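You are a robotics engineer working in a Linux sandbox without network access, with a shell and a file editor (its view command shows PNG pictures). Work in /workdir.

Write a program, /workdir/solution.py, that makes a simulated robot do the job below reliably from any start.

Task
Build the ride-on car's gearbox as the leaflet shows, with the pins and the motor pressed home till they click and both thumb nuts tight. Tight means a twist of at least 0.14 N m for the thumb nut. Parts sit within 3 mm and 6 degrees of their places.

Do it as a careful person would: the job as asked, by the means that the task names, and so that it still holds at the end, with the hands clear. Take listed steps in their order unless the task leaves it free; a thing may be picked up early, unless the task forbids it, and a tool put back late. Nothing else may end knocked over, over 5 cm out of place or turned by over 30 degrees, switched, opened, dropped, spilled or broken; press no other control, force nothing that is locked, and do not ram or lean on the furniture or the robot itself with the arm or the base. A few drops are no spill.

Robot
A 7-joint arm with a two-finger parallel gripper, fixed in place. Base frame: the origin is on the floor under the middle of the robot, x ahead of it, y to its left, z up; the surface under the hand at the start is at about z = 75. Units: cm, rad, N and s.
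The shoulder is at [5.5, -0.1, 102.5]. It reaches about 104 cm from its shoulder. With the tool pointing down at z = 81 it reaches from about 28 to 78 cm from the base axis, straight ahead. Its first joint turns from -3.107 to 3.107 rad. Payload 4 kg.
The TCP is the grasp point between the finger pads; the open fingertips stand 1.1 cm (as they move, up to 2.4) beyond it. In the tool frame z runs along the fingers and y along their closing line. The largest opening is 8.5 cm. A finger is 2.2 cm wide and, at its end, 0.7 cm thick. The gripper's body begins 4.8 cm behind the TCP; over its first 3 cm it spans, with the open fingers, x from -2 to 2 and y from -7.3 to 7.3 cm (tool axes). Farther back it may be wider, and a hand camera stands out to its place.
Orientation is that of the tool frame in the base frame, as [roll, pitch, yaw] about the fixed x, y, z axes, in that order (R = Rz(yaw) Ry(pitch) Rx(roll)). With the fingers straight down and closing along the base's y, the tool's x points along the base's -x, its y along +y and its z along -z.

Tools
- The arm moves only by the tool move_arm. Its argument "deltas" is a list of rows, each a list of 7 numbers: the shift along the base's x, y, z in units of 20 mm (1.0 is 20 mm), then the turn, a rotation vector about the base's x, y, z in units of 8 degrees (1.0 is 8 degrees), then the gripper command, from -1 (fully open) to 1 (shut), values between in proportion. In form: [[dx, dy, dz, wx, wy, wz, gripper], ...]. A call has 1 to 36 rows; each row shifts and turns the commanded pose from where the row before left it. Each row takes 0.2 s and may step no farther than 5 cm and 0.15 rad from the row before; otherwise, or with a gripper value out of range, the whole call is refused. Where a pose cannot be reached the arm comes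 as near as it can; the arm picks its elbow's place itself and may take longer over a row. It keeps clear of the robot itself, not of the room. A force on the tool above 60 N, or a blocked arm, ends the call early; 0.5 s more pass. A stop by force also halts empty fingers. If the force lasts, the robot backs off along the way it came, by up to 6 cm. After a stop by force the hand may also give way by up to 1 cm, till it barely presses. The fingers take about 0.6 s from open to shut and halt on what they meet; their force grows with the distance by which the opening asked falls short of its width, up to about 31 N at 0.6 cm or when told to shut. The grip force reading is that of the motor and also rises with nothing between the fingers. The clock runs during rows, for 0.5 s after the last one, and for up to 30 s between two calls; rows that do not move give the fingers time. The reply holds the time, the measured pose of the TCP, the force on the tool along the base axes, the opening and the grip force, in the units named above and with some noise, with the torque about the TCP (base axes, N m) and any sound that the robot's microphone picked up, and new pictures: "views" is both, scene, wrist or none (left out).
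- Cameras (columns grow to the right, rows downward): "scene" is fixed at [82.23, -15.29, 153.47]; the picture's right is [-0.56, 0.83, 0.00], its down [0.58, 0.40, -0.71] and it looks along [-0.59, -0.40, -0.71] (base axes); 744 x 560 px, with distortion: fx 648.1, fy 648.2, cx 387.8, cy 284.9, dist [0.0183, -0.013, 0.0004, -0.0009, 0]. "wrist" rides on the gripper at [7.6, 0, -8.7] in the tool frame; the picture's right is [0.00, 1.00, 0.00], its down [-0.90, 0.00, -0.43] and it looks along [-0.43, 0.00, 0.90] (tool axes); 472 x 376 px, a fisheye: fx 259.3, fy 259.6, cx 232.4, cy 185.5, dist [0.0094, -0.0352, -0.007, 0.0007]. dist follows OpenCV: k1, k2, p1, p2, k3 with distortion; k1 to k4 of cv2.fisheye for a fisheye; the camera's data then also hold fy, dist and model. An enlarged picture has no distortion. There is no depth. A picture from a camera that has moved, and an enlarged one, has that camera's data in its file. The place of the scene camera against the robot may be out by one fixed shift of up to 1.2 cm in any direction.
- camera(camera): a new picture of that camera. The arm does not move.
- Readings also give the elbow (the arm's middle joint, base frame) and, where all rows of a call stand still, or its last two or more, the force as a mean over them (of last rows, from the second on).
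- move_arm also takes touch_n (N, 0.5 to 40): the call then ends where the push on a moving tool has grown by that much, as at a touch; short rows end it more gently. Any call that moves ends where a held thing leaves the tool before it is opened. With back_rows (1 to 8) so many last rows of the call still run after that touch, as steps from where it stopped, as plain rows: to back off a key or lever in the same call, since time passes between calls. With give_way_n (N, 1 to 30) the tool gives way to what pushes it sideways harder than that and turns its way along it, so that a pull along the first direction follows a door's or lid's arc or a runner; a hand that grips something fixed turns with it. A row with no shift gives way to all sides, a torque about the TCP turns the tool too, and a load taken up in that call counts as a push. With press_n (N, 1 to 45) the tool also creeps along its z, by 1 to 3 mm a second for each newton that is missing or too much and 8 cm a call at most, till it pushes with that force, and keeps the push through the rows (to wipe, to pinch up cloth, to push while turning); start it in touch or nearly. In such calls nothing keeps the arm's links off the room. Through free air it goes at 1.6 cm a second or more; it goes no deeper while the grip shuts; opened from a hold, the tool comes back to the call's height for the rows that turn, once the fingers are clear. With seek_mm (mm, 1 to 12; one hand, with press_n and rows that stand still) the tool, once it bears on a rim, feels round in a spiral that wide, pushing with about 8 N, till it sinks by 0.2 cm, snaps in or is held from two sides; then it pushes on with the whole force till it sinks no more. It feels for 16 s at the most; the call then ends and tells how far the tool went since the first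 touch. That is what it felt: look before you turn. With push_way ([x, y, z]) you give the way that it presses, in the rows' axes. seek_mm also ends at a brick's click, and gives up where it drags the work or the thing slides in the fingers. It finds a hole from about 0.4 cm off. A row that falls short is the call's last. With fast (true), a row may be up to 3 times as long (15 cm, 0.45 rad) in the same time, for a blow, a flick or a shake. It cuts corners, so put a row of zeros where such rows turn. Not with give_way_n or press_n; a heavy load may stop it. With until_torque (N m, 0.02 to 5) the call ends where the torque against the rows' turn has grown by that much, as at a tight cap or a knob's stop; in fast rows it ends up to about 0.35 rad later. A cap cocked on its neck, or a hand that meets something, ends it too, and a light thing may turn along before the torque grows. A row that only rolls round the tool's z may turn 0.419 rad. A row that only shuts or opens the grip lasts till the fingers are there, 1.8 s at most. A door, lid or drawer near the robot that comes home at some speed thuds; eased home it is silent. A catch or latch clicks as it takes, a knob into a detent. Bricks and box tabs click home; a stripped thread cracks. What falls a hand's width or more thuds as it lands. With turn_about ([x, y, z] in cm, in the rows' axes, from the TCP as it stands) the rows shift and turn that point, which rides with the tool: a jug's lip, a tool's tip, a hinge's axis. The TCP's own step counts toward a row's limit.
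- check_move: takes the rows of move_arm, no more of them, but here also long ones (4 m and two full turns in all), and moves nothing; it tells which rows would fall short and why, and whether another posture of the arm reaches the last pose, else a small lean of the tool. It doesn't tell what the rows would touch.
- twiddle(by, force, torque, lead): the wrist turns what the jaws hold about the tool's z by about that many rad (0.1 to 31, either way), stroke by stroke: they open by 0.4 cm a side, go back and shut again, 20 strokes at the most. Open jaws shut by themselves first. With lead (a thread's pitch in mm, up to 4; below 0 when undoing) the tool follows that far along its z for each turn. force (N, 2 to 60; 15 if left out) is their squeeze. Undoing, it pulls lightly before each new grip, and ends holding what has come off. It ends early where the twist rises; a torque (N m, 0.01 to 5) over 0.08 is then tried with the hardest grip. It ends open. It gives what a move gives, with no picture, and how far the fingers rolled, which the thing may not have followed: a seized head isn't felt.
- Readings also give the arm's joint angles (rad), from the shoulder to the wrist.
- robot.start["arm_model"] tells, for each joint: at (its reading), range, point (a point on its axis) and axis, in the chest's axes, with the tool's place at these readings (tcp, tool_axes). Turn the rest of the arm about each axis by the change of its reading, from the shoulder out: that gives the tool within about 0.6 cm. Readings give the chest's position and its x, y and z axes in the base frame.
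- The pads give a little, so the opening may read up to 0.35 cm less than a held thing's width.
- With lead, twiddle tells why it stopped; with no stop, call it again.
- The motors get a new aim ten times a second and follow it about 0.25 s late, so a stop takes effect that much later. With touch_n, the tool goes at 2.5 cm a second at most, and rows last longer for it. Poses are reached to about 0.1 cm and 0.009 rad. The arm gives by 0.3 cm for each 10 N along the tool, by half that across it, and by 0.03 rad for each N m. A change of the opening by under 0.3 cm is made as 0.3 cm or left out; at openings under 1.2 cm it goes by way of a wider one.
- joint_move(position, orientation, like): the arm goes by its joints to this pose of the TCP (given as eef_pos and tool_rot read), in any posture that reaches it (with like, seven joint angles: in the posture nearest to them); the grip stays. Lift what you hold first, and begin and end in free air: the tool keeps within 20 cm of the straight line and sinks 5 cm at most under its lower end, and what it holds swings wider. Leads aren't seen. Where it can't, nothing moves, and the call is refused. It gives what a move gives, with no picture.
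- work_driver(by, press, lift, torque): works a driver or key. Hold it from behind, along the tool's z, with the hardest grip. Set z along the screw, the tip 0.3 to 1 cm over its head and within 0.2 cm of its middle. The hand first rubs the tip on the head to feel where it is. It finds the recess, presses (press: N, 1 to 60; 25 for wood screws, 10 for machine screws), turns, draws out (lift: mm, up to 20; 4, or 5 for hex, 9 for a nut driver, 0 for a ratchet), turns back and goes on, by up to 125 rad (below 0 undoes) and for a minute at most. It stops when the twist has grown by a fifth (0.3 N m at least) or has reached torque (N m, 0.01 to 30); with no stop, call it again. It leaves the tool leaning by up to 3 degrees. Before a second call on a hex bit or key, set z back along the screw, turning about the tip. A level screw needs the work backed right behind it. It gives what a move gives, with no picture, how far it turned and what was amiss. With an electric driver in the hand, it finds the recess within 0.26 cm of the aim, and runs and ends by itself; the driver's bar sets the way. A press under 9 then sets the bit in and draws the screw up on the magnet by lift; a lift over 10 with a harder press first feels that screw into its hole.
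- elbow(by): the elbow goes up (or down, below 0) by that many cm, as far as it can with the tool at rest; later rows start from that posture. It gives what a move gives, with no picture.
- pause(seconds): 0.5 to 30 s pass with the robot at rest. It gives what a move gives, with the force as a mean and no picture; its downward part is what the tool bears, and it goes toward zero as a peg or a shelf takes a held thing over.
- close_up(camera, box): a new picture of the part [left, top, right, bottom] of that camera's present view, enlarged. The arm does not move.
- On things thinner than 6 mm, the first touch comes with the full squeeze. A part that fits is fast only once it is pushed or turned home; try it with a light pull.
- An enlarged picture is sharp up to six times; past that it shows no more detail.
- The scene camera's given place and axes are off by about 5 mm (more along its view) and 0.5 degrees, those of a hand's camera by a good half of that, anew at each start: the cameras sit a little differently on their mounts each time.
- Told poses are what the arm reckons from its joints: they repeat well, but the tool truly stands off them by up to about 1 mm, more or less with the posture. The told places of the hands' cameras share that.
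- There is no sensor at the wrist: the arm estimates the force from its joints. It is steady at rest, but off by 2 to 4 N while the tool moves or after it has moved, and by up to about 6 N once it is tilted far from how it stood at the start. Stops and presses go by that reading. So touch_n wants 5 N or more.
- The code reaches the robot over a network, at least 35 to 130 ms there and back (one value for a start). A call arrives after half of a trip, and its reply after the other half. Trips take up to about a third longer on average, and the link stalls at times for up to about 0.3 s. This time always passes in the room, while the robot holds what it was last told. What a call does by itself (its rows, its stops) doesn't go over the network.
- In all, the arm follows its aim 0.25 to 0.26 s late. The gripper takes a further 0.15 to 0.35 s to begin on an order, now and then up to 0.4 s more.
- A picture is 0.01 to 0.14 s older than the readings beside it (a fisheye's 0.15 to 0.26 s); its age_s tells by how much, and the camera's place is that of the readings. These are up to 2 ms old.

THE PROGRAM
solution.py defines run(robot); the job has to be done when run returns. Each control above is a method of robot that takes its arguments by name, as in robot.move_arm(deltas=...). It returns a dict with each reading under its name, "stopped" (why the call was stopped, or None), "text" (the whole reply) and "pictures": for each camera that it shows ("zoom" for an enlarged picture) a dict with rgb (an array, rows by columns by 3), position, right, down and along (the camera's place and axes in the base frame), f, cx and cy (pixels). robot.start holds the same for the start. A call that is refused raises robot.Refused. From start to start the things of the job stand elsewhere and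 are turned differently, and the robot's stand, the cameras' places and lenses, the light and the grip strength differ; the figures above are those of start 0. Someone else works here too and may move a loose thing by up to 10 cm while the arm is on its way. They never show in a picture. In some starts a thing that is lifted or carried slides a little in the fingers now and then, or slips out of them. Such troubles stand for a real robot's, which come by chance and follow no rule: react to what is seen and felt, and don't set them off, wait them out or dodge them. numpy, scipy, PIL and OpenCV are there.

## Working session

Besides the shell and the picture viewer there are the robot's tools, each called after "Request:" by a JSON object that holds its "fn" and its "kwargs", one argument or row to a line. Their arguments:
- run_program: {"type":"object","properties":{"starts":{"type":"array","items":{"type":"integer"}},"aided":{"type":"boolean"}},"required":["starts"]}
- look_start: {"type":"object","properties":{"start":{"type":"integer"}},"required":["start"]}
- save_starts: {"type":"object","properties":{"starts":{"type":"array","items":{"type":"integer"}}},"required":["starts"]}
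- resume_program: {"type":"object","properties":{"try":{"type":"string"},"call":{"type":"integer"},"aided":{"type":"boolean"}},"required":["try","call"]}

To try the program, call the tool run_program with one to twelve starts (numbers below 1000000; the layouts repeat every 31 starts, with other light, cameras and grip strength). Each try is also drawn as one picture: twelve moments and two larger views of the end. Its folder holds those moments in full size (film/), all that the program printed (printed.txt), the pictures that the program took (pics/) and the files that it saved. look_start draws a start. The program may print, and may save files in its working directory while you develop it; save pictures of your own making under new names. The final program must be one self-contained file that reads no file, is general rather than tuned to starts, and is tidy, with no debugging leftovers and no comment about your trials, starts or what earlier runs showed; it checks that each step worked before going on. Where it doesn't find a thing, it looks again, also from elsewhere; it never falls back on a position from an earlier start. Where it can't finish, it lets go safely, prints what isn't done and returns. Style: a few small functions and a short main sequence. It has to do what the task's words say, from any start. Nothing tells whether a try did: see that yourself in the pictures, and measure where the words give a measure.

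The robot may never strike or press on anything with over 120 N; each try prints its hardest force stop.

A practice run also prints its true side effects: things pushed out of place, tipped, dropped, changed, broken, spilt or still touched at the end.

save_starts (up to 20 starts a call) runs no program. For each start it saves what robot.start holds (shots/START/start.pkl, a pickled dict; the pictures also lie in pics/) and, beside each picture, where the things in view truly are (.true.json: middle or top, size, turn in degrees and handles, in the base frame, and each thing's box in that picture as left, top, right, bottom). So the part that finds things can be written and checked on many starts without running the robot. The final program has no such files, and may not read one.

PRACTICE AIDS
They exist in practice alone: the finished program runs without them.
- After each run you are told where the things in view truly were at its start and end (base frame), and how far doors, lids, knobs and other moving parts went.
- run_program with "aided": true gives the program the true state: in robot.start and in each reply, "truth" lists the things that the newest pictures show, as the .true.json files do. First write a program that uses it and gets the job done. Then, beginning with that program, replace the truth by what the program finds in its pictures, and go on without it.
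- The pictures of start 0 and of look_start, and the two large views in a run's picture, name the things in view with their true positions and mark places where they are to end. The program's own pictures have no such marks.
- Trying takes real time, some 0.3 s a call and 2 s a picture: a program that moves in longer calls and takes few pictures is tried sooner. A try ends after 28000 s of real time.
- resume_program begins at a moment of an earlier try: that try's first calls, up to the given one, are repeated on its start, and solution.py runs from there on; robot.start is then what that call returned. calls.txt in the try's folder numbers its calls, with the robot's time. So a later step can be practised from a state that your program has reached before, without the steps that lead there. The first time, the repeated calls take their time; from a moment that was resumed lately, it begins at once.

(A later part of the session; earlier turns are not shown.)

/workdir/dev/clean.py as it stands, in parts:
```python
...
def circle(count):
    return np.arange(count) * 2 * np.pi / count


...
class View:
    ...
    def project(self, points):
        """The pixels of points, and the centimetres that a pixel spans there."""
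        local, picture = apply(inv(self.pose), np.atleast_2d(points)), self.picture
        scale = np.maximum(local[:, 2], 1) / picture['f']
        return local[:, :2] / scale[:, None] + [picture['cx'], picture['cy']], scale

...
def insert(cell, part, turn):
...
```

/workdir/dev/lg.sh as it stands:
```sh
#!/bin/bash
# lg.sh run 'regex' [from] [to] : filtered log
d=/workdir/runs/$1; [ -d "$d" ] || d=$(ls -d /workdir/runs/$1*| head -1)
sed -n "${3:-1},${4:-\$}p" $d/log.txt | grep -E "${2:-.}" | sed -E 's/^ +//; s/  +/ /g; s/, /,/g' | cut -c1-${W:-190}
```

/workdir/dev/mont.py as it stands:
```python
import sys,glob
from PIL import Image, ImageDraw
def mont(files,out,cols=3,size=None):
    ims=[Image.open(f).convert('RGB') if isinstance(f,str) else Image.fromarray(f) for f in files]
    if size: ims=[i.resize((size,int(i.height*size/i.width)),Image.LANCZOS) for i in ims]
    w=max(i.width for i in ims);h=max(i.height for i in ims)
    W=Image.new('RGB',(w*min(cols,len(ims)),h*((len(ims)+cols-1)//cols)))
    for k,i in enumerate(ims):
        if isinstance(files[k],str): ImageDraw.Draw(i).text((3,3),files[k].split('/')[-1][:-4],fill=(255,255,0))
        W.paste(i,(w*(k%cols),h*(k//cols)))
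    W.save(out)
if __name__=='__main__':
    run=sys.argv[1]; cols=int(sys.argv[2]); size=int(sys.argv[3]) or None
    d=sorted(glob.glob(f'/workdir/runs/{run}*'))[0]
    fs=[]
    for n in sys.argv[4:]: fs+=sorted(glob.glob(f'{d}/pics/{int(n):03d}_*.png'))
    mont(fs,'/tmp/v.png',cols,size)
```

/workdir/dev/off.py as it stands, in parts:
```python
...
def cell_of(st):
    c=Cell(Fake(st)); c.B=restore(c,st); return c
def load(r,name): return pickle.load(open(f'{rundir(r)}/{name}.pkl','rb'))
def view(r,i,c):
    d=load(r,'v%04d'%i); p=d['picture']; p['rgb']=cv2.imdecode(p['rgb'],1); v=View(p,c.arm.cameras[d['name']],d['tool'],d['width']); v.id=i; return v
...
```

```bash
cd /workdir; grep -n "=====" runs/022_start31/log.txt | tail -3; n=$(grep -n "===== thumb nut 2" runs/022_start31/log.txt | cut -d: -f1); W=260 dev/lg.sh 022_start31 '.' $n $((n+45))
```

```text
249:   742 #379  ===== cover
269:   806 #416  ===== thumb nut 1
296:  1058 #457  ===== thumb nut 2
1058 #457 ===== thumb nut 2
1075 #463 search165 thumb nut 2 [459,461,463] score 1.67 [1.2,-9.1,-0.09] t0.6 y115.9 7.0s
1075 #463 fit166 [459,461,463] thumb nut 2 d[-0.0,0.0,0.0] r2.2 a[1.74,1.6,1.65]
1075 #463 fit167 [459,461,463] thumb nut 2 d[-0.0,0.0,-0.0] r0.0 a[1.73,1.63,1.67]
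1075 #463 inspect True thumb nut 2 [1.2,-9.09,-0.09] t0.1 y-32.6 ERR@463 [-0.1,-0.0,0.0] tilt 0/0 
1075 #463 choose_grasp thumb nut 2 cost 0.60 lean 0 slant 0 w 2.2 at [0.0,0.0,2.66] twist -32 
1086 #465 fit168 [465] thumb nut 2 d[0.0,0.02,-0.01] r0.1 a[1.3]
1093 #468 pick w 2.21 hand [-0.1,-0.0,2.65] ax [0.0,0.0,-1.0] 
1096 #470 fit169 [470] case d[0.02,-0.03,-0.0] r0.2 a[0.27]
1096 #471 fit170 [471] thumb nut 2 d[-0.0,0.03,-0.0] r0.1 a[1.08]
1096 #471 fit171 [471] thumb nut 2 d[-0.04,0.0,0.04] r0.3 a[1.11]
1099 #474 fit172 [474] case d[0.0,0.0,0.0] r0.0 a[0.02] | cover d[-0.0,-0.0,-0.0] r0.0 a[0.64] | scene d[-0.02,0.02,-0.0] r0.0
1099 #474 fit173 [470,473,474] thumb nut 2 d[0.06,0.01,-0.06] r0.5 a[0.71,1.02,0.83] | case d[-0.0,0.01,-0.04] r0.1 a[0.15,0.0,0.02] | cover d[-0.0,-0.04,0.01] r0.1 a[0.4,0.16,0.65] | scene d[-0.0,-0.05,-0.01] r0.0
1099 #474 measure_gap hand [-0.07,0.04,2.63] ax [-0.013,-0.006,-1.0] ERR@474 [-0.1,0.0,-0.1] tilt 0/1 
1109 #482 lower 0.54 of 0.45 off [0.03,-0.05] lag 0.04 F [0.8,-0.2,-0.6] 
1111 #484 lower 0.75 of 0.70 off [0.03,0.01] lag 0.01 F [0.8,0.5,-0.6] 
1115 #489 fit174 [489] case d[-0.0,-0.0,-0.0] r0.0 a[-0.0] | cover d[0.0,0.0,0.0] r0.0 a[0.76] | scene d[0.02,0.03,-0.0] r0.0
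1115 #489 fit175 [488,489] thumb nut 2 d[-0.01,0.0,-0.01] r0.2 a[1.36,1.53] | case d[-0.01,-0.01,-0.0] r0.0 a[0.01,-0.0] | cover d[0.02,-0.02,-0.01] r0.2 a[0.29,0.75] | scene d[-0.01,-0.02,-0.0] r0.0
1115 #489 check [2.37,3.09,6.34] t0.4 y68.0 left 0.44 off [0.03,0.01] ERR@489 [-0.1,-0.1,-0.0] tilt 0/0 
1125 #496 ! fingers rolled: 15.359
1187 #497 ! fingers rolled: 9.425
1187 #497 ! stopped: the grip shut on nothing
1244 #500 fit176 [500] case d[0.0,0.0,0.0] r0.0 a[0.01] | cover d[0.0,0.0,-0.0] r0.0 a[0.83] | scene d[0.05,-0.06,0.0] r0.0
1244 #500 fit177 [499,500] thumb nut 2 d[-0.09,0.06,0.12] r0.5 a[1.29,1.64] | case d[0.0,0.07,0.0] r0.2 a[0.12,0.01] | cover d[-0.03,0.07,0.01] r0.5 a[0.38,0.83] | scene d[-0.07,0.06,-0.0] r0.0
1244 #500 check [2.44,3.12,6.02] t0.3 y162.4 left 0.12 off [-0.04,-0.01] ERR@500 [-0.1,0.0,-0.0] tilt 0/0 
1244 #500 attempt SETBACK it is not tight
1265 #509 search178 thumb nut 2 [505,507,509] score 0.71 [2.33,3.45,7.82] t152.0 y-74.2 6.7s
1265 #509 fit179 [505,507,509] thumb nut 2 d[-0.01,-0.02,-0.04] r0.6 a[0.7,0.78,0.73]
1265 #509 inspect True thumb nut 2 [2.35,3.47,7.78] t151.7 y-74.8 ERR@509 [-0.0,-0.1,0.5] tilt 152/0 
1265 #509 choose_grasp thumb nut 2 cost 12.42 lean 132 slant 20 w 2.2 at [-1.42,0.0,-0.48] twist -6 (5s)
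1280 #512 fit180 [512] thumb nut 2 d[0.01,0.03,-0.0] r0.1 a[0.94]
1288 #515 pick w 2.16 hand [0.55,-0.0,1.38] ax [-0.743,0.0,0.669] 
1288 #516 ! stops so far: 1,the hardest at 67 N
1288 #516 ! stopped in row 28: the force on the tool passed its limit at 67 N (the readings are from after the stop); the commanded pose is now the measured one
1297 #516 set_down SETBACK stopped in row 28: the force on the tool passed its limit at 67 N (the readings are from after the stop); the commanded pose is now the measured one
1297 #516 attempt SETBACK stopped in row 28: the force on the tool passed its limit at 67 N (the readings are from after the stop); the commanded pose is now the measured one
1297 #517 ! stops so far: 2,the hardest at 67 N
1297 #517 ! stopped in row 7: the force on the tool passed its limit at 66 N (the readings are from after the stop); the commanded pose is now the measured one
1303 #517 set_down SETBACK stopped in row 7: the force on the tool passed its limit at 66 N (the readings are from after the stop); the commanded pose is now the measured one
1303 #518 ! stops so far: 3,the hardest at 67 N
1303 #518 ! stopped in row 7: the force on the tool passed its limit at 66 N (the readings are from after the stop); the commanded pose is now the measured one
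1309 #518 set_down SETBACK stopped in row 7: the force on the tool passed its limit at 66 N (the readings are from after the stop); the commanded pose is now the measured one
1309 #519 ! stops so far: 4,the hardest at 68 N
1309 #519 ! stopped in row 7: the force on the tool passed its limit at 68 N (the readings are from after the stop); the commanded pose is now the measured one
1314 #519 set_down SETBACK stopped in row 7: the force on the tool passed its limit at 68 N (the readings are from after the stop); the commanded pose is now the measured one
1314 #520 ! stops so far: 5,the hardest at 70 N
```

```bash
cd /workdir; n=$(grep -n "===== thumb nut 2" runs/022_start33/log.txt | cut -d: -f1); W=260 dev/lg.sh 022_start33 '.' $n $((n+45))
```

```text
1063 #445 ===== thumb nut 2
1082 #451 search164 thumb nut 2 [447,449,451] score 1.64 [-22.6,-2.96,-0.05] t0.2 y-8.9 5.0s
1082 #451 fit165 [447,449,451] thumb nut 2 d[-0.0,-0.0,0.0] r0.2 a[1.6,1.71,1.59]
1082 #451 fit166 [447,449,451] thumb nut 2 d[-0.0,-0.0,0.0] r0.0 a[1.6,1.71,1.6]
1082 #451 inspect True thumb nut 2 [-22.59,-2.96,-0.05] t0.1 y-13.7 ERR@451 [-0.0,0.0,-0.0] tilt 0/0 
1082 #451 choose_grasp thumb nut 2 cost 1.30 lean 6 slant 6 w 2.2 at [-0.14,0.14,2.7] twist -41 
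1092 #453 fit167 [453] thumb nut 2 d[-0.05,0.0,-0.01] r0.1 a[1.29]
1100 #456 pick w 2.13 hand [-0.14,-0.0,2.7] ax [0.105,0.0,-0.995] 
1104 #458 fit168 [458] case d[0.04,-0.02,-0.0] r0.1 a[0.34]
1104 #459 fit169 [459] thumb nut 2 d[-0.0,0.04,-0.0] r0.1 a[1.02]
1104 #459 fit170 [459] thumb nut 2 d[-0.01,0.0,0.02] r0.9 a[1.03]
1106 #462 fit171 [462] case d[-0.0,0.0,-0.0] r0.0 a[0.01] | cover d[0.0,-0.0,0.0] r0.0 a[0.47] | scene d[-0.03,0.01,0.0] r0.0
1106 #462 fit172 [458,461,462] thumb nut 2 d[0.05,-0.0,-0.07] r0.3 a[0.6,1.0,0.62] | case d[-0.01,-0.01,-0.01] r0.0 a[0.34,0.01,0.01] | cover d[-0.02,-0.07,-0.03] r0.1 a[0.42,0.2,0.48] | scene d[0.01,-0.01,0.0] r0.0
1106 #462 measure_gap hand [-0.1,0.04,2.65] ax [0.084,0.003,-0.996] ERR@462 [-0.1,0.0,-0.0] tilt 0/1 
1113 #468 lower 0.48 of 0.45 off [0.03,-0.0] lag 0.04 F [0.7,-0.9,-0.3] 
1116 #470 lower 0.72 of 0.70 off [0.01,-0.0] lag 0.06 F [0.5,-1.1,-1.1] 
1120 #475 fit173 [475] case d[0.0,-0.0,-0.0] r0.0 a[-0.01] | cover d[-0.0,0.0,0.0] r0.0 a[0.64] | scene d[0.03,0.0,0.0] r0.0
1120 #475 fit174 [474,475] thumb nut 2 d[-0.03,0.04,-0.08] r0.4 a[1.41,1.38] | case d[-0.0,0.0,0.0] r0.1 a[0.24,-0.0] | cover d[-0.02,-0.0,-0.01] r0.1 a[0.46,0.64] | scene d[0.01,0.01,-0.0] r0.0
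1120 #475 check [2.39,3.05,6.3] t0.4 y14.9 left 0.40 off [-0.03,0.04] ERR@475 [-0.1,0.1,-0.1] tilt 0/0 
1130 #483 ! fingers rolled: 15.359
1190 #484 ! fingers rolled: 15.708
1261 #485 ! fingers rolled: 3.142
1261 #485 ! stopped: the grip shut on nothing
1298 #488 fit175 [488] case d[0.0,0.0,0.0] r0.0 a[-0.0] | cover d[-0.0,0.0,0.0] r0.0 a[0.77] | scene d[-0.05,0.0,0.0] r0.0
1298 #488 fit176 [487,488] thumb nut 2 d[-0.05,-0.06,-0.04] r0.2 a[1.27,1.49] | case d[0.0,-0.0,-0.0] r0.2 a[0.12,-0.0] | cover d[-0.01,-0.05,-0.01] r0.4 a[0.37,0.75] | scene d[0.03,-0.01,0.0] r0.0
1298 #488 check [2.46,3.06,5.86] t0.5 y-2.8 left -0.04 off [-0.07,-0.02] ERR@488 [-0.1,0.0,-0.1] tilt 0/0 
1298 #488 attempt SETBACK it is not tight
1319 #497 search177 thumb nut 2 [493,495,497] score 0.72 [2.39,3.46,7.68] t153.1 y-82.8 8.6s
1319 #497 fit178 [493,495,497] thumb nut 2 d[0.02,-0.02,-0.06] r0.9 a[0.74,0.87,0.69]
1319 #497 inspect True thumb nut 2 [2.39,3.48,7.62] t152.3 y-83.8 ERR@497 [0.1,-0.1,0.4] tilt 152/0 
1319 #497 choose_grasp thumb nut 2 cost 12.65 lean 138 slant 14 w 2.2 at [-1.28,0.0,-0.62] twist -10 (4s)
1333 #499 fit179 [499] thumb nut 2 d[-0.05,-0.01,-0.0] r0.1 a[1.0]
1340 #502 pick w 2.20 hand [0.54,-0.0,1.31] ax [-0.669,0.0,0.743] 
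1340 #503 ! stops so far: 1,the hardest at 70 N
1340 #503 ! stopped in row 26: the force on the tool passed its limit at 70 N (the readings are from after the stop); the commanded pose is now the measured one
1348 #503 set_down SETBACK stopped in row 26: the force on the tool passed its limit at 70 N (the readings are from after the stop); the commanded pose is now the measured one
1348 #503 attempt SETBACK stopped in row 26: the force on the tool passed its limit at 70 N (the readings are from after the stop); the commanded pose is now the measured one
1348 #504 ! stops so far: 2,the hardest at 70 N
1348 #504 ! stopped in row 8: the force on the tool passed its limit at 67 N (the readings are from after the stop); the commanded pose is now the measured one
1354 #504 set_down SETBACK stopped in row 8: the force on the tool passed its limit at 67 N (the readings are from after the stop); the commanded pose is now the measured one
1354 #505 ! stops so far: 3,the hardest at 70 N
1354 #505 ! stopped in row 8: the force on the tool passed its limit at 66 N (the readings are from after the stop); the commanded pose is now the measured one
1359 #505 set_down SETBACK stopped in row 8: the force on the tool passed its limit at 66 N (the readings are from after the stop); the commanded pose is now the measured one
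1359 #506 ! stops so far: 4,the hardest at 70 N
1359 #506 ! stopped in row 8: the force on the tool passed its limit at 67 N (the readings are from after the stop); the commanded pose is now the measured one
1365 #506 set_down SETBACK stopped in row 8: the force on the tool passed its limit at 67 N (the readings are from after the stop); the commanded pose is now the measured one
```

```bash
cd /workdir; grep -E "#(49[0-9]|500) " runs/022_start31/raw.txt | cut -c1-330; echo; grep -E "#(48[0-8]) " runs/022_start33/raw.txt | cut -c1-330; echo; for s in 31 33 38 39 40 42 46 47 49; do echo $s; grep twiddle runs/022_start$s/raw.txt | sed -E 's/ F .* w / w /; s/q \[[^]]*\]//' | cut -c1-200; done; grep -E "^(48[3-8]|49[3-9]) " runs/022_start33/truth.txt | cut -c1-400 | head -5
```

```text
  1118 #490 move_arm 4 [29.45, -58.68, 88.42] F [1.0, -0.6, 0.5] w 3.29 q [-1.1, 0.9, 0.2, 1.0, -0.2, 1.3, -0.3] []
  1120 #491 move_arm 6 [29.45, -58.69, 86.96] F [0.0, -0.8, -0.8] w 3.29 q [-1.1, 0.9, 0.2, 1.0, -0.2, 1.3, -0.3] []
  1121 #492 move_arm 1 [29.46, -58.68, 86.97] F [0.0, -0.8, -0.7] w 3.29 q [-1.1, 0.9, 0.2, 1.0, -0.2, 1.3, -0.3] []
  1122 #493 move_arm 1 [29.46, -58.68, 86.96] F [0.2, -0.6, -0.7] w 3.29 q [-1.1, 0.9, 0.2, 1.0, -0.2, 1.3, -0.3] []
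  1122 #494 move_arm 1 [29.39, -58.63, 86.99] F [0.7, -0.8, -0.8] w 3.29 q [-1.1, 0.9, 0.2, 1.0, -0.2, 1.3, -0.3] []
  1125 #495 move_arm 8 [29.4, -58.66, 85.95] F [0.7, -0.1, -0.8] w 3.29 q [-1.1, 0.9, 0.2, 1.0, -0.2, 1.2, -0.3] []
  1187 #496 twiddle 0 [29.41, -58.57, 85.87] F [1.3, -0.2, 0.2] w 3.29 q [-0.9, 1.0, 0.8, 1.0, -0.7, 1.3, -2.8] ['fingers rolled: 15.359', 'strokes: 6']
  1242 #497 twiddle 0 [29.4, -58.69, 86.14] F [-0.2, 0.3, 0.6] w 0.0 q [-1.1, 0.9, 0.2, 1.0, -0.2, 1.3, 0.0] ['fingers rolled: 9.425', 'strokes: 4', 'stopped: the grip shut on nothing']
  1244 #498 move_arm 8 [29.43, -58.67, 90.11] F [1.3, -0.6, -0.3] w 0.0 q [-1.1, 0.9, 0.2, 0.9, -0.1, 1.3, 0.0] []

  1127 #480 move_arm 1 [62.33, -27.62, 87.01] F [-0.4, -0.2, 0.0] w 3.23 q [-0.4, 0.9, 0.2, 1.0, -0.2, 1.2, -0.2] []
  1127 #481 move_arm 1 [62.27, -27.53, 86.99] F [2.0, -1.5, 0.9] w 3.23 q [-0.4, 0.9, 0.2, 1.0, -0.2, 1.2, -0.2] []
  1130 #482 move_arm 8 [62.31, -27.54, 85.97] F [1.2, -1.4, 1.0] w 3.23 q [-0.4, 0.9, 0.2, 1.0, -0.2, 1.2, -0.2] []
  1190 #483 twiddle 0 [62.28, -27.54, 85.94] F [0.5, -0.7, -0.3] w 3.23 q [-0.1, 1.0, 0.8, 1.1, -0.6, 1.3, -2.8] ['fingers rolled: 15.359', 'strokes: 6']
  1261 #484 twiddle 0 [62.27, -27.49, 85.88] F [0.8, -1.5, 2.3] w 3.23 q [-0.2, 1.0, 0.7, 1.1, -0.6, 1.3, -2.8] ['fingers rolled: 15.708', 'strokes: 6']
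  1296 #485 twiddle 0 [62.33, -27.61, 86.07] F [1.4, 0.0, 1.3] w 0.0 q [-0.4, 0.9, 0.1, 1.0, -0.0, 1.2, 0.0] ['fingers rolled: 3.142', 'strokes: 2', 'stopped: the grip shut on nothing']
  1298 #486 move_arm 8 [62.31, -27.59, 90.06] F [1.6, -2.4, 1.1] w 0.0 q [-0.4, 0.9, 0.1, 1.0, -0.0, 1.3, 0.0] []

31
   930 #452 twiddle 0 [33.53, -52.42, 85.89] w 3.29  ['fingers rolled: 15.533', 'strokes: 6']
  1001 #453 twiddle 0 [33.5, -52.29, 85.77] w 3.24  ['fingers rolled: 15.708', 'strokes: 6']
  1055 #454 twiddle 0 [33.44, -52.39, 85.73] w 3.29  ['fingers rolled: 6.51', 'strokes: 5', 'stopped: the twist at the wrist rose to the torque asked for']
  1187 #496 twiddle 0 [29.41, -58.57, 85.87] w 3.29  ['fingers rolled: 15.359', 'strokes: 6']
  1242 #497 twiddle 0 [29.4, -58.69, 86.14] w 0.0  ['fingers rolled: 9.425', 'strokes: 4', 'stopped: the grip shut on nothing']
33
   931 #440 twiddle 0 [60.64, -20.34, 85.85] w 3.23  ['fingers rolled: 15.708', 'strokes: 6']
  1002 #441 twiddle 0 [60.7, -20.42, 85.8] w 3.23  ['fingers rolled: 15.708', 'strokes: 6']
  1061 #442 twiddle 0 [60.75, -20.37, 85.78] w 3.23  ['fingers rolled: 6.51', 'strokes: 5', 'stopped: the twist at the wrist rose to the torque asked for']
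  1190 #483 twiddle 0 [62.28, -27.54, 85.94] w 3.23  ['fingers rolled: 15.359', 'strokes: 6']
  1261 #484 twiddle 0 [62.27, -27.49, 85.88] w 3.23  ['fingers rolled: 15.708', 'strokes: 6']
  1296 #485 twiddle 0 [62.33, -27.61, 86.07] w 0.0  ['fingers rolled: 3.142', 'strokes: 2', 'stopped: the grip shut on nothing']
38
   850 #400 twiddle 0 [50.19, -9.84, 85.71] w 3.23  ['fingers rolled: 15.882', 'strokes: 6']
   921 #401 twiddle 0 [50.24, -9.72, 85.53] w 3.23  ['fingers rolled: 15.708', 'strokes: 6']
   969 #402 twiddle 0 [50.17, -9.8, 85.58] w 3.23  ['fingers rolled: 6.51', 'strokes: 5', 'stopped: the twist at the wrist rose to the torque asked for']
  1100 #447 twiddle 0 [51.8, -17.01, 85.74] w 3.23  ['fingers rolled: 15.708', 'strokes: 6']
  1171 #448 twiddle 0 [51.57, -16.98, 85.59] w 3.23  ['fingers rolled: 15.708', 'strokes: 6']
  1220 #449 twiddle 0 [51.67, -17.04, 85.56] w 3.23  ['fingers rolled: 6.51', 'strokes: 5', 'stopped: the twist at the wrist rose to the torque asked for']
39
  1277 #565 twiddle 0 [60.83, -13.35, 85.75] w 3.4  ['fingers rolled: 15.533', 'strokes: 6']
  1348 #566 twiddle 0 [60.83, -13.28, 85.72] w 3.27  ['fingers rolled: 15.708', 'strokes: 6']
  1398 #567 twiddle 0 [60.81, -13.31, 85.64] w 3.37  ['fingers rolled: 6.528', 'strokes: 5', 'stopped: the twist at the wrist rose to the torque asked for']
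  1529 #608 twiddle 0 [62.25, -20.42, 85.94] w 3.27  ['fingers rolled: 15.359', 'strokes: 6']
  1600 #609 twiddle 0 [62.31, -20.43, 85.87] w 3.27  ['fingers rolled: 15.708', 'strokes: 6']
  1654 #610 twiddle 0 [62.28, -20.51, 85.84] w 3.27  ['fingers rolled: 6.964', 'strokes: 5', 'stopped: the twist at the wrist rose to the torque asked for']
40
   817 #387 twiddle 0 [60.63, -20.44, 85.84] w 3.24  ['fingers rolled: 15.359', 'strokes: 6']
   888 #388 twiddle 0 [60.67, -20.42, 85.75] w 3.24  ['fingers rolled: 15.708', 'strokes: 6']
   949 #389 twiddle 0 [60.8, -20.41, 85.66] w 3.24  ['fingers rolled: 6.964', 'strokes: 5', 'stopped: the twist at the wrist rose to the torque asked for']
  1093 #433 twiddle 0 [62.32, -27.64, 85.81] w 3.24  ['fingers rolled: 15.708', 'strokes: 6']
  1164 #434 twiddle 0 [62.31, -27.64, 85.78] w 3.24  ['fingers rolled: 15.708', 'strokes: 6']
  1219 #435 twiddle 0 [62.2, -27.59, 85.66] w 3.24  ['fingers rolled: 6.772', 'strokes: 5', 'stopped: the twist at the wrist rose to the torque asked for']
42
   890 #414 twiddle 0 [38.53, -42.44, 85.78] w 3.25  ['fingers rolled: 15.359', 'strokes: 6']
   960 #415 twiddle 0 [38.55, -42.42, 85.64] w 3.25  ['fingers rolled: 15.708', 'strokes: 6']
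  1009 #416 twiddle 0 [38.55, -42.38, 85.53] w 3.25  ['fingers rolled: 6.51', 'strokes: 5', 'stopped: the twist at the wrist rose to the torque asked for']
  1136 #455 twiddle 0 [34.5, -48.61, 85.66] w 3.25  ['fingers rolled: 15.708', 'strokes: 6']
  1207 #456 twiddle 0 [34.54, -48.63, 85.52] w 3.25  ['fingers rolled: 15.708', 'strokes: 6']
  1257 #457 twiddle 0 [34.55, -48.64, 85.52] w 3.25  ['fingers rolled: 6.964', 'strokes: 5', 'stopped: the twist at the wrist rose to the torque asked for']
46
   890 #418 twiddle 0 [38.44, -42.43, 85.75] w 3.25  ['fingers rolled: 15.359', 'strokes: 6']
   961 #419 twiddle 0 [38.48, -42.37, 85.63] w 3.25  ['fingers rolled: 15.708', 'strokes: 6']
  1010 #420 twiddle 0 [38.5, -42.43, 85.46] w 3.25  ['fingers rolled: 6.964', 'strokes: 5', 'stopped: the twist at the wrist rose to the torque asked for']
  1221 #485 twiddle 0 [34.47, -48.57, 85.87] w 3.29  ['fingers rolled: 15.359', 'strokes: 6']
  1292 #486 twiddle 0 [34.42, -48.62, 85.73] w 3.29  ['fingers rolled: 15.708', 'strokes: 6']
  1341 #487 twiddle 0 [34.45, -48.64, 85.73] w 3.36  ['fingers rolled: 6.964', 'strokes: 5', 'stopped: the twist at the wrist rose to the torque asked for']
47
   858 #409 twiddle 0 [60.82, -20.35, 85.79] w 3.25  ['fingers rolled: 15.359', 'strokes: 6']
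   930 #410 twiddle 0 [60.82, -20.43, 85.63] w 3.25  ['fingers rolled: 15.708', 'strokes: 6']
   979 #411 twiddle 0 [60.85, -20.44, 85.59] w 3.25  ['fingers rolled: 6.964', 'strokes: 5', 'stopped: the twist at the wrist rose to the torque asked for']
  1106 #452 twiddle 0 [62.28, -27.68, 85.74] w 3.25  ['fingers rolled: 15.359', 'strokes: 6']
  1178 #453 twiddle 0 [62.39, -27.69, 85.74] w 3.29  ['fingers rolled: 15.708', 'strokes: 6']
  1238 #454 twiddle 0 [62.34, -27.59, 85.62] w 3.25  ['fingers rolled: 6.964', 'strokes: 5', 'stopped: the twist at the wrist rose to the torque asked for']
49
   894 #414 twiddle 0 [33.55, -47.34, 85.72] w 3.24  ['fingers rolled: 15.708', 'strokes: 6']
   966 #415 twiddle 0 [33.54, -47.36, 85.33] w 3.24  ['fingers rolled: 15.708', 'strokes: 6']
  1014 #416 twiddle 0 [33.52, -47.32, 85.22] w 3.24  ['fingers rolled: 6.51', 'strokes: 5', 'stopped: the twist at the wrist rose to the torque asked for']
  1145 #456 twiddle 0 [29.58, -53.56, 85.61] w 3.29  ['fingers rolled: 15.708', 'strokes: 6']
  1216 #457 twiddle 0 [29.57, -53.48, 85.44] w 3.29  ['fingers rolled: 15.708', 'strokes: 6']
  1265 #458 twiddle 0 [29.58, -53.49, 85.42] w 3.31  ['fingers rolled: 6.51', 'strokes: 5', 'stopped: the twist at the wrist rose to the torque asked for']
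483 [('output gear', [65.2, -20.5, 78.6], 0, 42.0), ('blue gear', [63.1, -24.0, 78.9], 0, 23.0), ('orange gear', [60.0, -24.5, 79.9], 0, 99.0), ('green gear', [59.0, -27.2, 80.7], 0, 32.0), ('gearbox cover', [61.8, -23.8, 81.0], 0, -135.0), ('steel pin', [59.0, -27.1, 79.3], 0, 150.0), ('steel pin', [60.0, -24.5, 79.3], 0, 135.0), ('steel pin', [63.1, -24.0, 79.3], 0, 95.0), ('steel pin', [65.2, -
484 [('output gear', [65.1, -20.4, 78.6], 0, 43.0), ('blue gear', [63.1, -23.9, 78.9], 0, 23.0), ('orange gear', [60.0, -24.5, 79.9], 0, 99.0), ('green gear', [59.1, -27.1, 80.7], 0, 32.0), ('gearbox cover', [61.8, -23.7, 81.0], 0, -135.0), ('steel pin', [59.1, -27.1, 79.3], 0, 151.0), ('steel pin', [60.0, -24.5, 79.3], 0, 135.0), ('steel pin', [63.1, -23.9, 79.3], 0, 95.0), ('steel pin', [65.1, -
485 [('output gear', [65.1, -20.5, 78.6], 0, 43.0), ('blue gear', [63.1, -24.0, 78.9], 0, 24.0), ('orange gear', [60.0, -24.5, 79.9], 0, 99.0), ('green gear', [59.1, -27.2, 80.7], 0, 32.0), ('gearbox cover', [61.8, -23.8, 81.0], 0, -135.0), ('steel pin', [59.1, -27.1, 79.3], 0, 150.0), ('steel pin', [60.0, -24.5, 79.3], 0, 135.0), ('steel pin', [63.1, -24.0, 79.3], 0, 95.0), ('steel pin', [65.2, -
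486 [('output gear', [65.1, -20.5, 78.6], 0, 43.0), ('blue gear', [63.1, -24.0, 78.9], 0, 24.0), ('orange gear', [60.0, -24.5, 79.9], 0, 99.0), ('green gear', [59.1, -27.2, 80.7], 0, 32.0), ('gearbox cover', [61.8, -23.8, 81.0], 0, -135.0), ('steel pin', [59.1, -27.1, 79.3], 0, 150.0), ('steel pin', [60.0, -24.5, 79.3], 0, 135.0), ('steel pin', [63.1, -24.0, 79.3], 0, 95.0), ('steel pin', [65.2, -
487 [('output gear', [65.1, -20.5, 78.6], 0, 43.0), ('blue gear', [63.1, -24.0, 78.9], 0, 24.0), ('orange gear', [60.0, -24.5, 79.9], 0, 99.0), ('green gear', [59.1, -27.2, 80.7], 0, 32.0), ('gearbox cover', [61.8, -23.8, 81.0], 0, -135.0), ('steel pin', [59.1, -27.1, 79.3], 0, 150.0), ('steel pin', [60.0, -24.5, 79.3], 0, 135.0), ('steel pin', [63.1, -24.0, 79.3], 0, 95.0), ('steel pin', [65.2, -
```

```bash
cd /workdir; python3 dev/off.py 4 380 022_start31 177 178 022_start33 177; 
```

```text
(no output)
```

View /tmp/v.png

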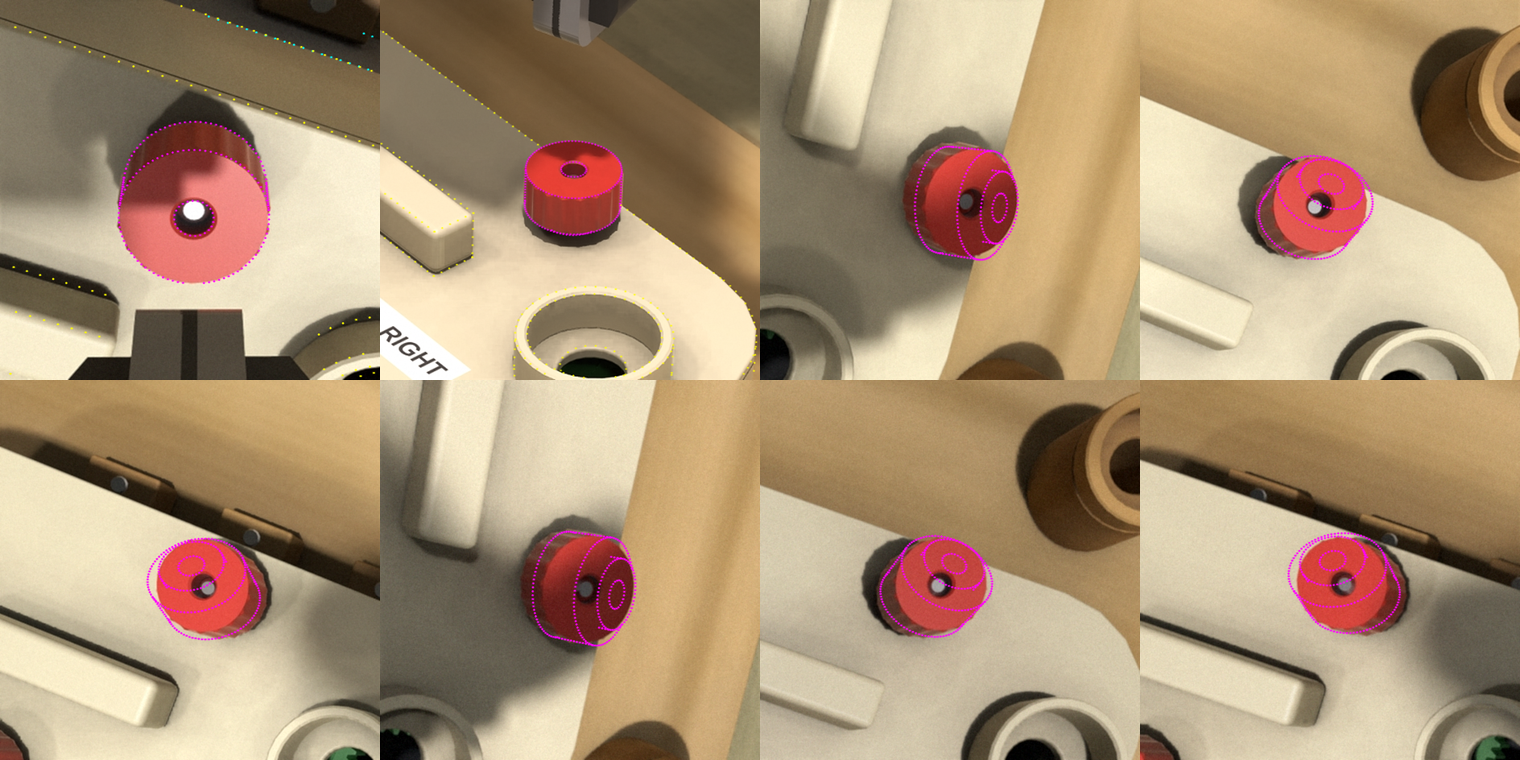

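```bash
cd /workdir; n=$(grep -n "===== pin 4" runs/022_start34/log.txt | cut -d: -f1); W=230 dev/lg.sh 022_start34 '.' $n $((n+42)); echo; W=200 dev/lg.sh 022_start36 'motor' | head -30; echo;  n=$(grep -n "===== cover" runs/022_start37/log.txt | cut -d: -f1); W=230 dev/lg.sh 022_start37 '.' $n $((n+8)); W=200 dev/lg.sh 022_start6 'cover' 2>/dev/null | head; grep -h twiddle runs/01[5-9]*/raw.txt | sed -E 's/ F .* w / w /; s/q \[[^]]*\]//' | cut -c1-200
```

```text
314 #137 ===== pin 4
330 #143 search83 pin 4 [139,141,143] score 0.00 [-25.3,-4.32,-1.2] t90.0 y-47.3 2.2s
330 #143 search84 pin 4 [139,141,143] score 0.22 [-24.21,-9.36,0.2] t90.1 y155.2 2.9s
330 #143 search85 pin 4 [139,141,143] score 0.49 [-22.12,-7.44,0.49] t90.1 y180.0 2.3s
330 #143 search86 pin 4 [139,141,143] score 0.83 [-26.25,-6.25,-0.1] t0.1 y-167.5 0.2s
330 #143 search87 pin 4 [139,141,143] score 0.57 [-27.54,-7.64,0.58] t42.0 y-22.4 6.6s
330 #143 fit88 [139,141,143] pin 4 d[-0.03,-0.03,-0.02] r0.7 a[0.72,0.48,1.18]
330 #143 fit89 [139,141,143] pin 4 d[-0.01,-0.02,0.01] r0.0 a[0.74,0.55,1.19]
330 #143 inspect True pin 4 [-26.25,-6.25,-0.11] t0.1 y-170.2 ERR@143 [0.0,0.1,-0.1] tilt 0/0 
330 #143 choose_grasp pin 4 cost 0.93 lean 12 slant 12 w 0.5 at [-0.33,0.0,5.9] twist -2 
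344 #145 fit90 [145] pin 4 d[-0.02,0.01,0.0] r0.1 a[1.38]
352 #148 pick w 0.47 hand [-0.91,-0.0,5.85] ax [0.208,0.0,-0.978] 
356 #150 fit91 [150] case d[0.0,0.04,-0.0] r0.0 a[0.65]
356 #151 fit92 [151] pin 4 d[-0.0,-0.05,-0.0] r0.1 a[0.71]
356 #151 fit93 [151] pin 4 d[-0.05,-0.0,-0.01] r0.5 a[0.72]
359 #154 fit94 [154] case d[0.0,-0.0,-0.0] r0.0 a[0.94] | scene d[-0.04,-0.02,-0.0] r0.0
359 #154 fit95 [150,153,154] pin 4 d[0.03,0.01,-0.03] r0.6 a[1.02,0.12,1.69] | case d[-0.0,0.0,0.0] r0.1 a[0.64,0.61,0.94] | scene d[-0.01,-0.01,0.0] r0.0
359 #154 measure_gap hand [-0.94,-0.04,5.81] ax [0.205,-0.015,-0.979] ERR@154 [0.1,0.2,-0.0] tilt 0/1 
364 #158 lower 0.31 of 0.30 off [0.01,0.02] lag 0.06 F [-0.2,0.9,0.7] 
369 #163 ! heard: snap
370 #163 lower 2.83 of 3.08 off [0.06,-0.05] lag 0.54 F [-1.4,0.8,7.8] CLICK 
374 #168 fit96 [168] case d[0.0,0.0,-0.0] r0.0 a[1.13] | scene d[0.02,0.02,-0.0] r0.0
374 #168 fit97 [167,168] pin 4 d[0.04,-0.01,-0.05] r0.8 a[0.21,0.89] | case d[0.02,-0.03,0.01] r0.0 a[0.6,1.13] | scene d[0.03,-0.02,-0.0] r0.0
374 #168 check SETBACK it does not stand in its seat
374 #168 attempt SETBACK it does not stand in its seat
392 #177 search98 pin 4 [173,175,177] score 0.00 [5.39,2.41,-1.17] t89.9 y-47.4 2.2s
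392 #177 search99 pin 4 [173,175,177] score 0.06 [4.98,0.28,0.23] t90.1 y143.6 4.8s
392 #177 search100 pin 4 [173,175,177] score 0.14 [5.08,0.55,0.53] t90.1 y148.8 5.6s
392 #177 search101 pin 4 [173,175,177] score 0.00 [3.29,-0.61,2.96] t0.1 y141.3 0.2s
392 #177 search102 pin 4 [173,175,177] score 0.40 [5.44,1.6,0.49] t15.9 y-134.9 9.4s
392 #177 inspect False pin 4 [5.44,1.6,0.49] t15.9 y-134.9 ERR@177 [0.1,-0.7,0.1] tilt 16/1 
421 #183 search103 pin 4 [179,181,183] score 0.00 [-25.28,-4.29,-1.19] t89.9 y-47.4 1.1s
421 #183 search104 pin 4 [179,181,183] score 0.13 [-22.11,-7.31,0.21] t90.1 y179.5 1.9s
421 #183 search105 pin 4 [179,181,183] score 0.54 [-22.1,-7.42,0.52] t90.0 y179.9 2.4s
421 #183 search106 pin 4 [179,181,183] score -0.10 [-28.0,-7.38,0.83] t0.1 y139.8 0.3s
421 #183 search107 pin 4 [179,181,183] score 0.59 [-22.06,-7.43,0.48] t89.4 y179.7 5.9s
421 #183 inspect False pin 4 [-22.06,-7.43,0.48] t89.4 y179.7 ERR@183 [9.0,19.5,-2.4] tilt 89/0 
446 #192 leads pin 4 [(0.92,[-15.0,-6.0]),(0.92,[-26.0,-6.0]),(0.87,[-15.0,23.0]),(0.79,[-23.0,-6.0]),(0.71,[-19.0,-6.0]),(0.7,[-21.0,15.0])] 
446 #192 search108 pin 4 [187,185] score 0.00 [-13.02,-3.85,-1.18] t89.9 y-47.4 0.5s
446 #192 search109 pin 4 [187,185] score -0.06 [-15.5,-5.26,0.22] t90.1 y179.6 1.4s
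446 #192 search110 pin 4 [187,185] score -0.37 [-15.25,-5.43,0.51] t90.1 y174.3 1.2s
446 #192 search111 pin 4 [187,185] score 0.00 [-16.43,-5.54,-1.13] t0.1 y141.3 0.0s
446 #192 search112 pin 4 [187,185] score 0.04 [-16.03,-6.32,0.7] t25.7 y163.1 4.1s

62 #26 leads motor [(0.25,[-9.0,23.0]),(0.23,[-2.0,-17.0]),(0.19,[34.0,-17.0]),(0.1,[5.0,-19.0]),(0.1,[12.0,-19.0]),(0.08,[29.0,14.0])] 
62 #26 search24 motor [20] score 0.38 [-4.12,20.7,2.71] t104.3 y-162.5 8.3s
62 #26 search25 motor [20] score 0.40 [-10.58,20.56,0.48] t74.9 y-6.7 7.0s
62 #26 search26 motor [20,22] score 0.67 [0.24,-12.94,5.86] t142.2 y-150.2 13.1s
62 #26 search27 motor [20,22] score 0.63 [0.25,-13.17,5.26] t140.5 y-152.0 12.6s
62 #26 search28 motor [24,22] score 0.46 [28.62,-15.8,-1.24] t36.5 y35.8 9.7s
62 #26 search29 motor [24,22] score 0.58 [28.77,-15.64,-0.94] t26.3 y58.6 14.9s
62 #26 search30 motor [22] score 0.30 [10.32,-15.16,-1.03] t66.2 y-93.5 8.7s
62 #26 search31 motor [22] score 0.29 [12.69,-16.91,4.76] t153.7 y-78.0 8.7s
62 #26 search32 motor [22,24] score 0.26 [10.9,-14.21,3.88] t131.2 y-18.7 13.6s
62 #26 search33 motor [22,24] score 0.40 [11.78,-13.84,4.27] t141.3 y-34.5 12.9s
62 #26 search34 motor [24,22] score 0.56 [29.12,16.54,-1.31] t27.2 y-42.4 14.4s
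62 #26 search35 motor [24,22] score 0.56 [29.11,16.61,-1.41] t27.0 y-45.0 13.5s
62 #26 survey motor [[0.0,-13.0,5.0],[29.0,-16.0,-1.0],[-11.0,21.0,0.0],[29.0,17.0,-1.0]] (139s)
106 #32 search36 motor [28,30,32] score 0.12 [-2.1,-12.65,1.17] t103.5 y-100.7 15.0s
106 #32 inspect False motor [-2.1,-12.65,1.17] t103.5 y-100.7 ERR@32 [-17.2,28.9,-0.8] tilt 104/48 
125 #40 leads motor [(0.26,[-9.0,23.0]),(0.19,[-3.0,-17.0]),(0.17,[34.0,-16.0]),(0.1,[12.0,-19.0]),(0.09,[29.0,14.0]),(0.08,[5.0,-19.0])] 
125 #40 search37 motor [36] score 0.41 [-10.58,20.49,0.88] t73.3 y-6.4 2.7s
125 #40 search38 motor [36] score 0.33 [-10.45,20.6,0.65] t64.4 y-12.2 1.9s
125 #40 search39 motor [36,38] score 0.59 [1.93,-12.8,6.07] t139.4 y-151.7 2.6s
125 #40 search40 motor [36,38] score 0.55 [-2.54,-12.67,6.24] t140.5 y-30.6 2.6s
125 #40 search41 motor [40,38] score 0.47 [28.51,-15.94,-1.3] t38.1 y36.5 2.9s
125 #40 search42 motor [40,38] score 0.60 [26.26,-15.32,-0.01] t50.6 y21.6 3.9s
125 #40 search43 motor [38,40] score 0.47 [13.14,-13.92,5.44] t154.7 y-43.7 4.3s
125 #40 search44 motor [38,40] score 0.50 [15.46,-16.3,-1.43] t25.0 y126.2 7.7s
125 #40 search45 motor [40,38] score 0.53 [32.61,14.47,4.34] t152.6 y135.9 7.3s
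125 #40 search46 motor [40,38] score 0.54 [32.66,14.38,4.51] t153.1 y133.3 4.4s
125 #40 search47 motor [38] score 0.42 [9.74,-21.48,-1.12] t48.1 y84.4 1.5s
125 #40 search48 motor [38] score 0.57 [11.1,-18.82,-1.44] t24.5 y97.0 1.3s
125 #40 survey motor [[26.0,-15.0,-0.0],[-3.0,-13.0,6.0],[-10.0,21.0,1.0],[11.0,-19.0,-1.0]] (44s)

628 #310 ===== cover
648 #319 search130 cover [314,317,319] score 1.62 [-30.69,12.21,-0.23] t11.4 y82.3 3.1s
648 #319 fit131 [314,317,319] cover d[-0.01,-0.0,0.03] r0.2 a[1.55,1.67,1.62]
648 #319 inspect True cover [-30.68,12.21,-0.21] t11.6 y82.3 ERR@319 [0.0,0.1,-0.0] tilt 12/12 
648 #319 choose_grasp none 
648 #319 pick SETBACK the hand cannot get at it
648 #319 attempt SETBACK the hand cannot get at it
668 #328 search132 cover [324,326,328] score 1.58 [-30.72,12.22,-0.3] t9.9 y82.0 4.1s
668 #328 fit133 [324,326,328] cover d[-0.04,-0.01,0.05] r1.3 a[1.55,1.72,1.59]
  1047 #113 twiddle 0 [33.58, -42.44, 85.35] w 3.25  ['fingers rolled: 15.708', 'strokes: 6']
  1117 #114 twiddle 0 [33.45, -42.43, 85.29] w 3.25  ['fingers rolled: 15.708', 'strokes: 6']
  1165 #115 twiddle 0 [33.47, -42.47, 85.3] w 3.25  ['fingers rolled: 6.51', 'strokes: 5', 'stopped: the twist at the wrist rose to the torque asked for']
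  1331 #187 twiddle 0 [29.46, -48.59, 85.55] w 3.29  ['fingers rolled: 15.533', 'strokes: 6']
  1402 #188 twiddle 0 [29.45, -48.68, 85.38] w 3.29  ['fingers rolled: 15.708', 'strokes: 6']
  1450 #189 twiddle 0 [29.52, -48.6, 85.33] w 3.29  ['fingers rolled: 6.51', 'strokes: 5', 'stopped: the twist at the wrist rose to the torque asked for']
  1001 #486 twiddle 0 [60.8, -20.53, 85.28] w 3.25  ['fingers rolled: 15.708', 'strokes: 6']
  1071 #487 twiddle 0 [60.73, -20.45, 85.17] w 3.25  ['fingers rolled: 15.708', 'strokes: 6']
  1126 #488 twiddle 0 [60.79, -20.39, 85.35] w 5.25  ['fingers rolled: 6.51', 'strokes: 5', 'stopped: the twist at the wrist rose to the torque asked for']
  1270 #544 twiddle 0 [62.32, -27.64, 85.37] w 3.25  ['fingers rolled: 15.359', 'strokes: 6']
  1340 #545 twiddle 0 [62.19, -27.63, 85.23] w 3.25  ['fingers rolled: 15.708', 'strokes: 6']
  1389 #546 twiddle 0 [62.23, -27.66, 85.26] w 3.25  ['fingers rolled: 6.964', 'strokes: 5', 'stopped: the twist at the wrist rose to the torque asked for']
   840 #414 twiddle 0 [50.19, -9.84, 85.38] w 3.28  ['fingers rolled: 15.708', 'strokes: 6']
   911 #415 twiddle 0 [50.24, -9.82, 85.21] w 3.36  ['fingers rolled: 15.708', 'strokes: 6']
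   958 #416 twiddle 0 [50.21, -9.8, 85.28] w 3.24  ['fingers rolled: 6.51', 'strokes: 5', 'stopped: the twist at the wrist rose to the torque asked for']
  1108 #488 twiddle 0 [51.71, -17.01, 85.13] w 3.24  ['fingers rolled: 16.057', 'strokes: 6']
  1171 #489 twiddle 0 [51.38, -17.09, 86.18] w 7.92  ['fingers rolled: 7.47', 'strokes: 5']
  1243 #490 twiddle 0 [51.33, -16.82, 86.42] w 3.36  ['fingers rolled: 13.98', 'strokes: 7', 'stopped: the twist at the wrist rose to the torque asked for']
```

```bash
cd /workdir; cat > /tmp/a.py <<'E'
import sys; sys.path.insert(0,'/workdir/dev')
from off import *
r='022_start36'; c=cell_of(load(r,'s_end')); ims=[]
t=np.array([69.8,-39.5,77.6])
for i in (20,22,36,38):
    v=view(r,i,c); (u,),(s,)=v.project(t); print(i,u,v.size)
    im=v.picture['rgb'].copy(); cv2.circle(im,tuple(u.astype(int)),40,(255,0,255),1); ims.append(im)
mont(ims,'/tmp/v.png',2,None)
E
python3 /tmp/a.py;  W=200 dev/lg.sh 022_start36 'motor|fit' | tail -n +30 | grep -vE 'score 0\.[0-4]' | head -30
```

```text
20 [406.63642296 227.93522113] [472 472]
22 [214.39277015 128.84926471] [472 472]
36 [407.87961823 228.48494953] [472 472]
38 [216.3140716  129.26474364] [472 472]
125 #40 search42 motor [40,38] score 0.60 [26.26,-15.32,-0.01] t50.6 y21.6 3.9s
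125 #40 search44 motor [38,40] score 0.50 [15.46,-16.3,-1.43] t25.0 y126.2 7.7s
125 #40 search45 motor [40,38] score 0.53 [32.61,14.47,4.34] t152.6 y135.9 7.3s
125 #40 search46 motor [40,38] score 0.54 [32.66,14.38,4.51] t153.1 y133.3 4.4s
125 #40 search48 motor [38] score 0.57 [11.1,-18.82,-1.44] t24.5 y97.0 1.3s
125 #40 survey motor [[26.0,-15.0,-0.0],[-3.0,-13.0,6.0],[-10.0,21.0,1.0],[11.0,-19.0,-1.0]] (44s)
168 #46 inspect False motor [30.46,-15.63,0.31] t89.5 y-180.0 ERR@46 [-38.3,7.8,-0.9] tilt 90/48 
188 #53 inspect False motor [-0.3,-13.01,0.58] t24.7 y-44.3 ERR@53 [-18.4,25.2,2.4] tilt 25/48 
205 #59 inspect False motor [-9.38,18.3,5.05] t141.3 y65.0 ERR@59 [12.2,7.4,1.2] tilt 141/48 
218 #63 search52 motor [61,63] score -0.06 [0.2,-8.17,-0.86] t12.9 y-148.2 4.3s
334 #95 search69 motor [93,95] score 0.83 [-28.3,6.93,-0.16] t33.8 y-84.6 2.5s
354 #101 inspect False motor [-31.43,3.94,-0.3] t34.6 y-6.1 ERR@101 [15.6,33.9,1.3] tilt 35/48 
377 #109 search74 motor [107,109] score 0.51 [-9.21,12.74,6.18] t156.3 y-7.6 3.1s
391 #114 search76 motor [111,114] score 0.53 [18.14,1.12,0.25] t11.6 y-148.5 2.8s
447 #130 search83 motor [128,130] score 0.58 [27.85,11.65,0.93] t75.4 y86.0 3.9s
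447 #130 search84 motor [128,130] score 0.51 [28.2,11.42,1.37] t79.7 y89.3 2.8s
511 #147 search92 motor [145,147] score 0.51 [-25.13,11.44,2.2] t96.8 y171.1 3.1s
535 #154 end,real 1031 s TODO ['pin 1','pin 2','pin 3','pin 4','output gear','blue gear','orange gear','green gear','cover','thumb nut 1','thumb nut 2','motor']
```

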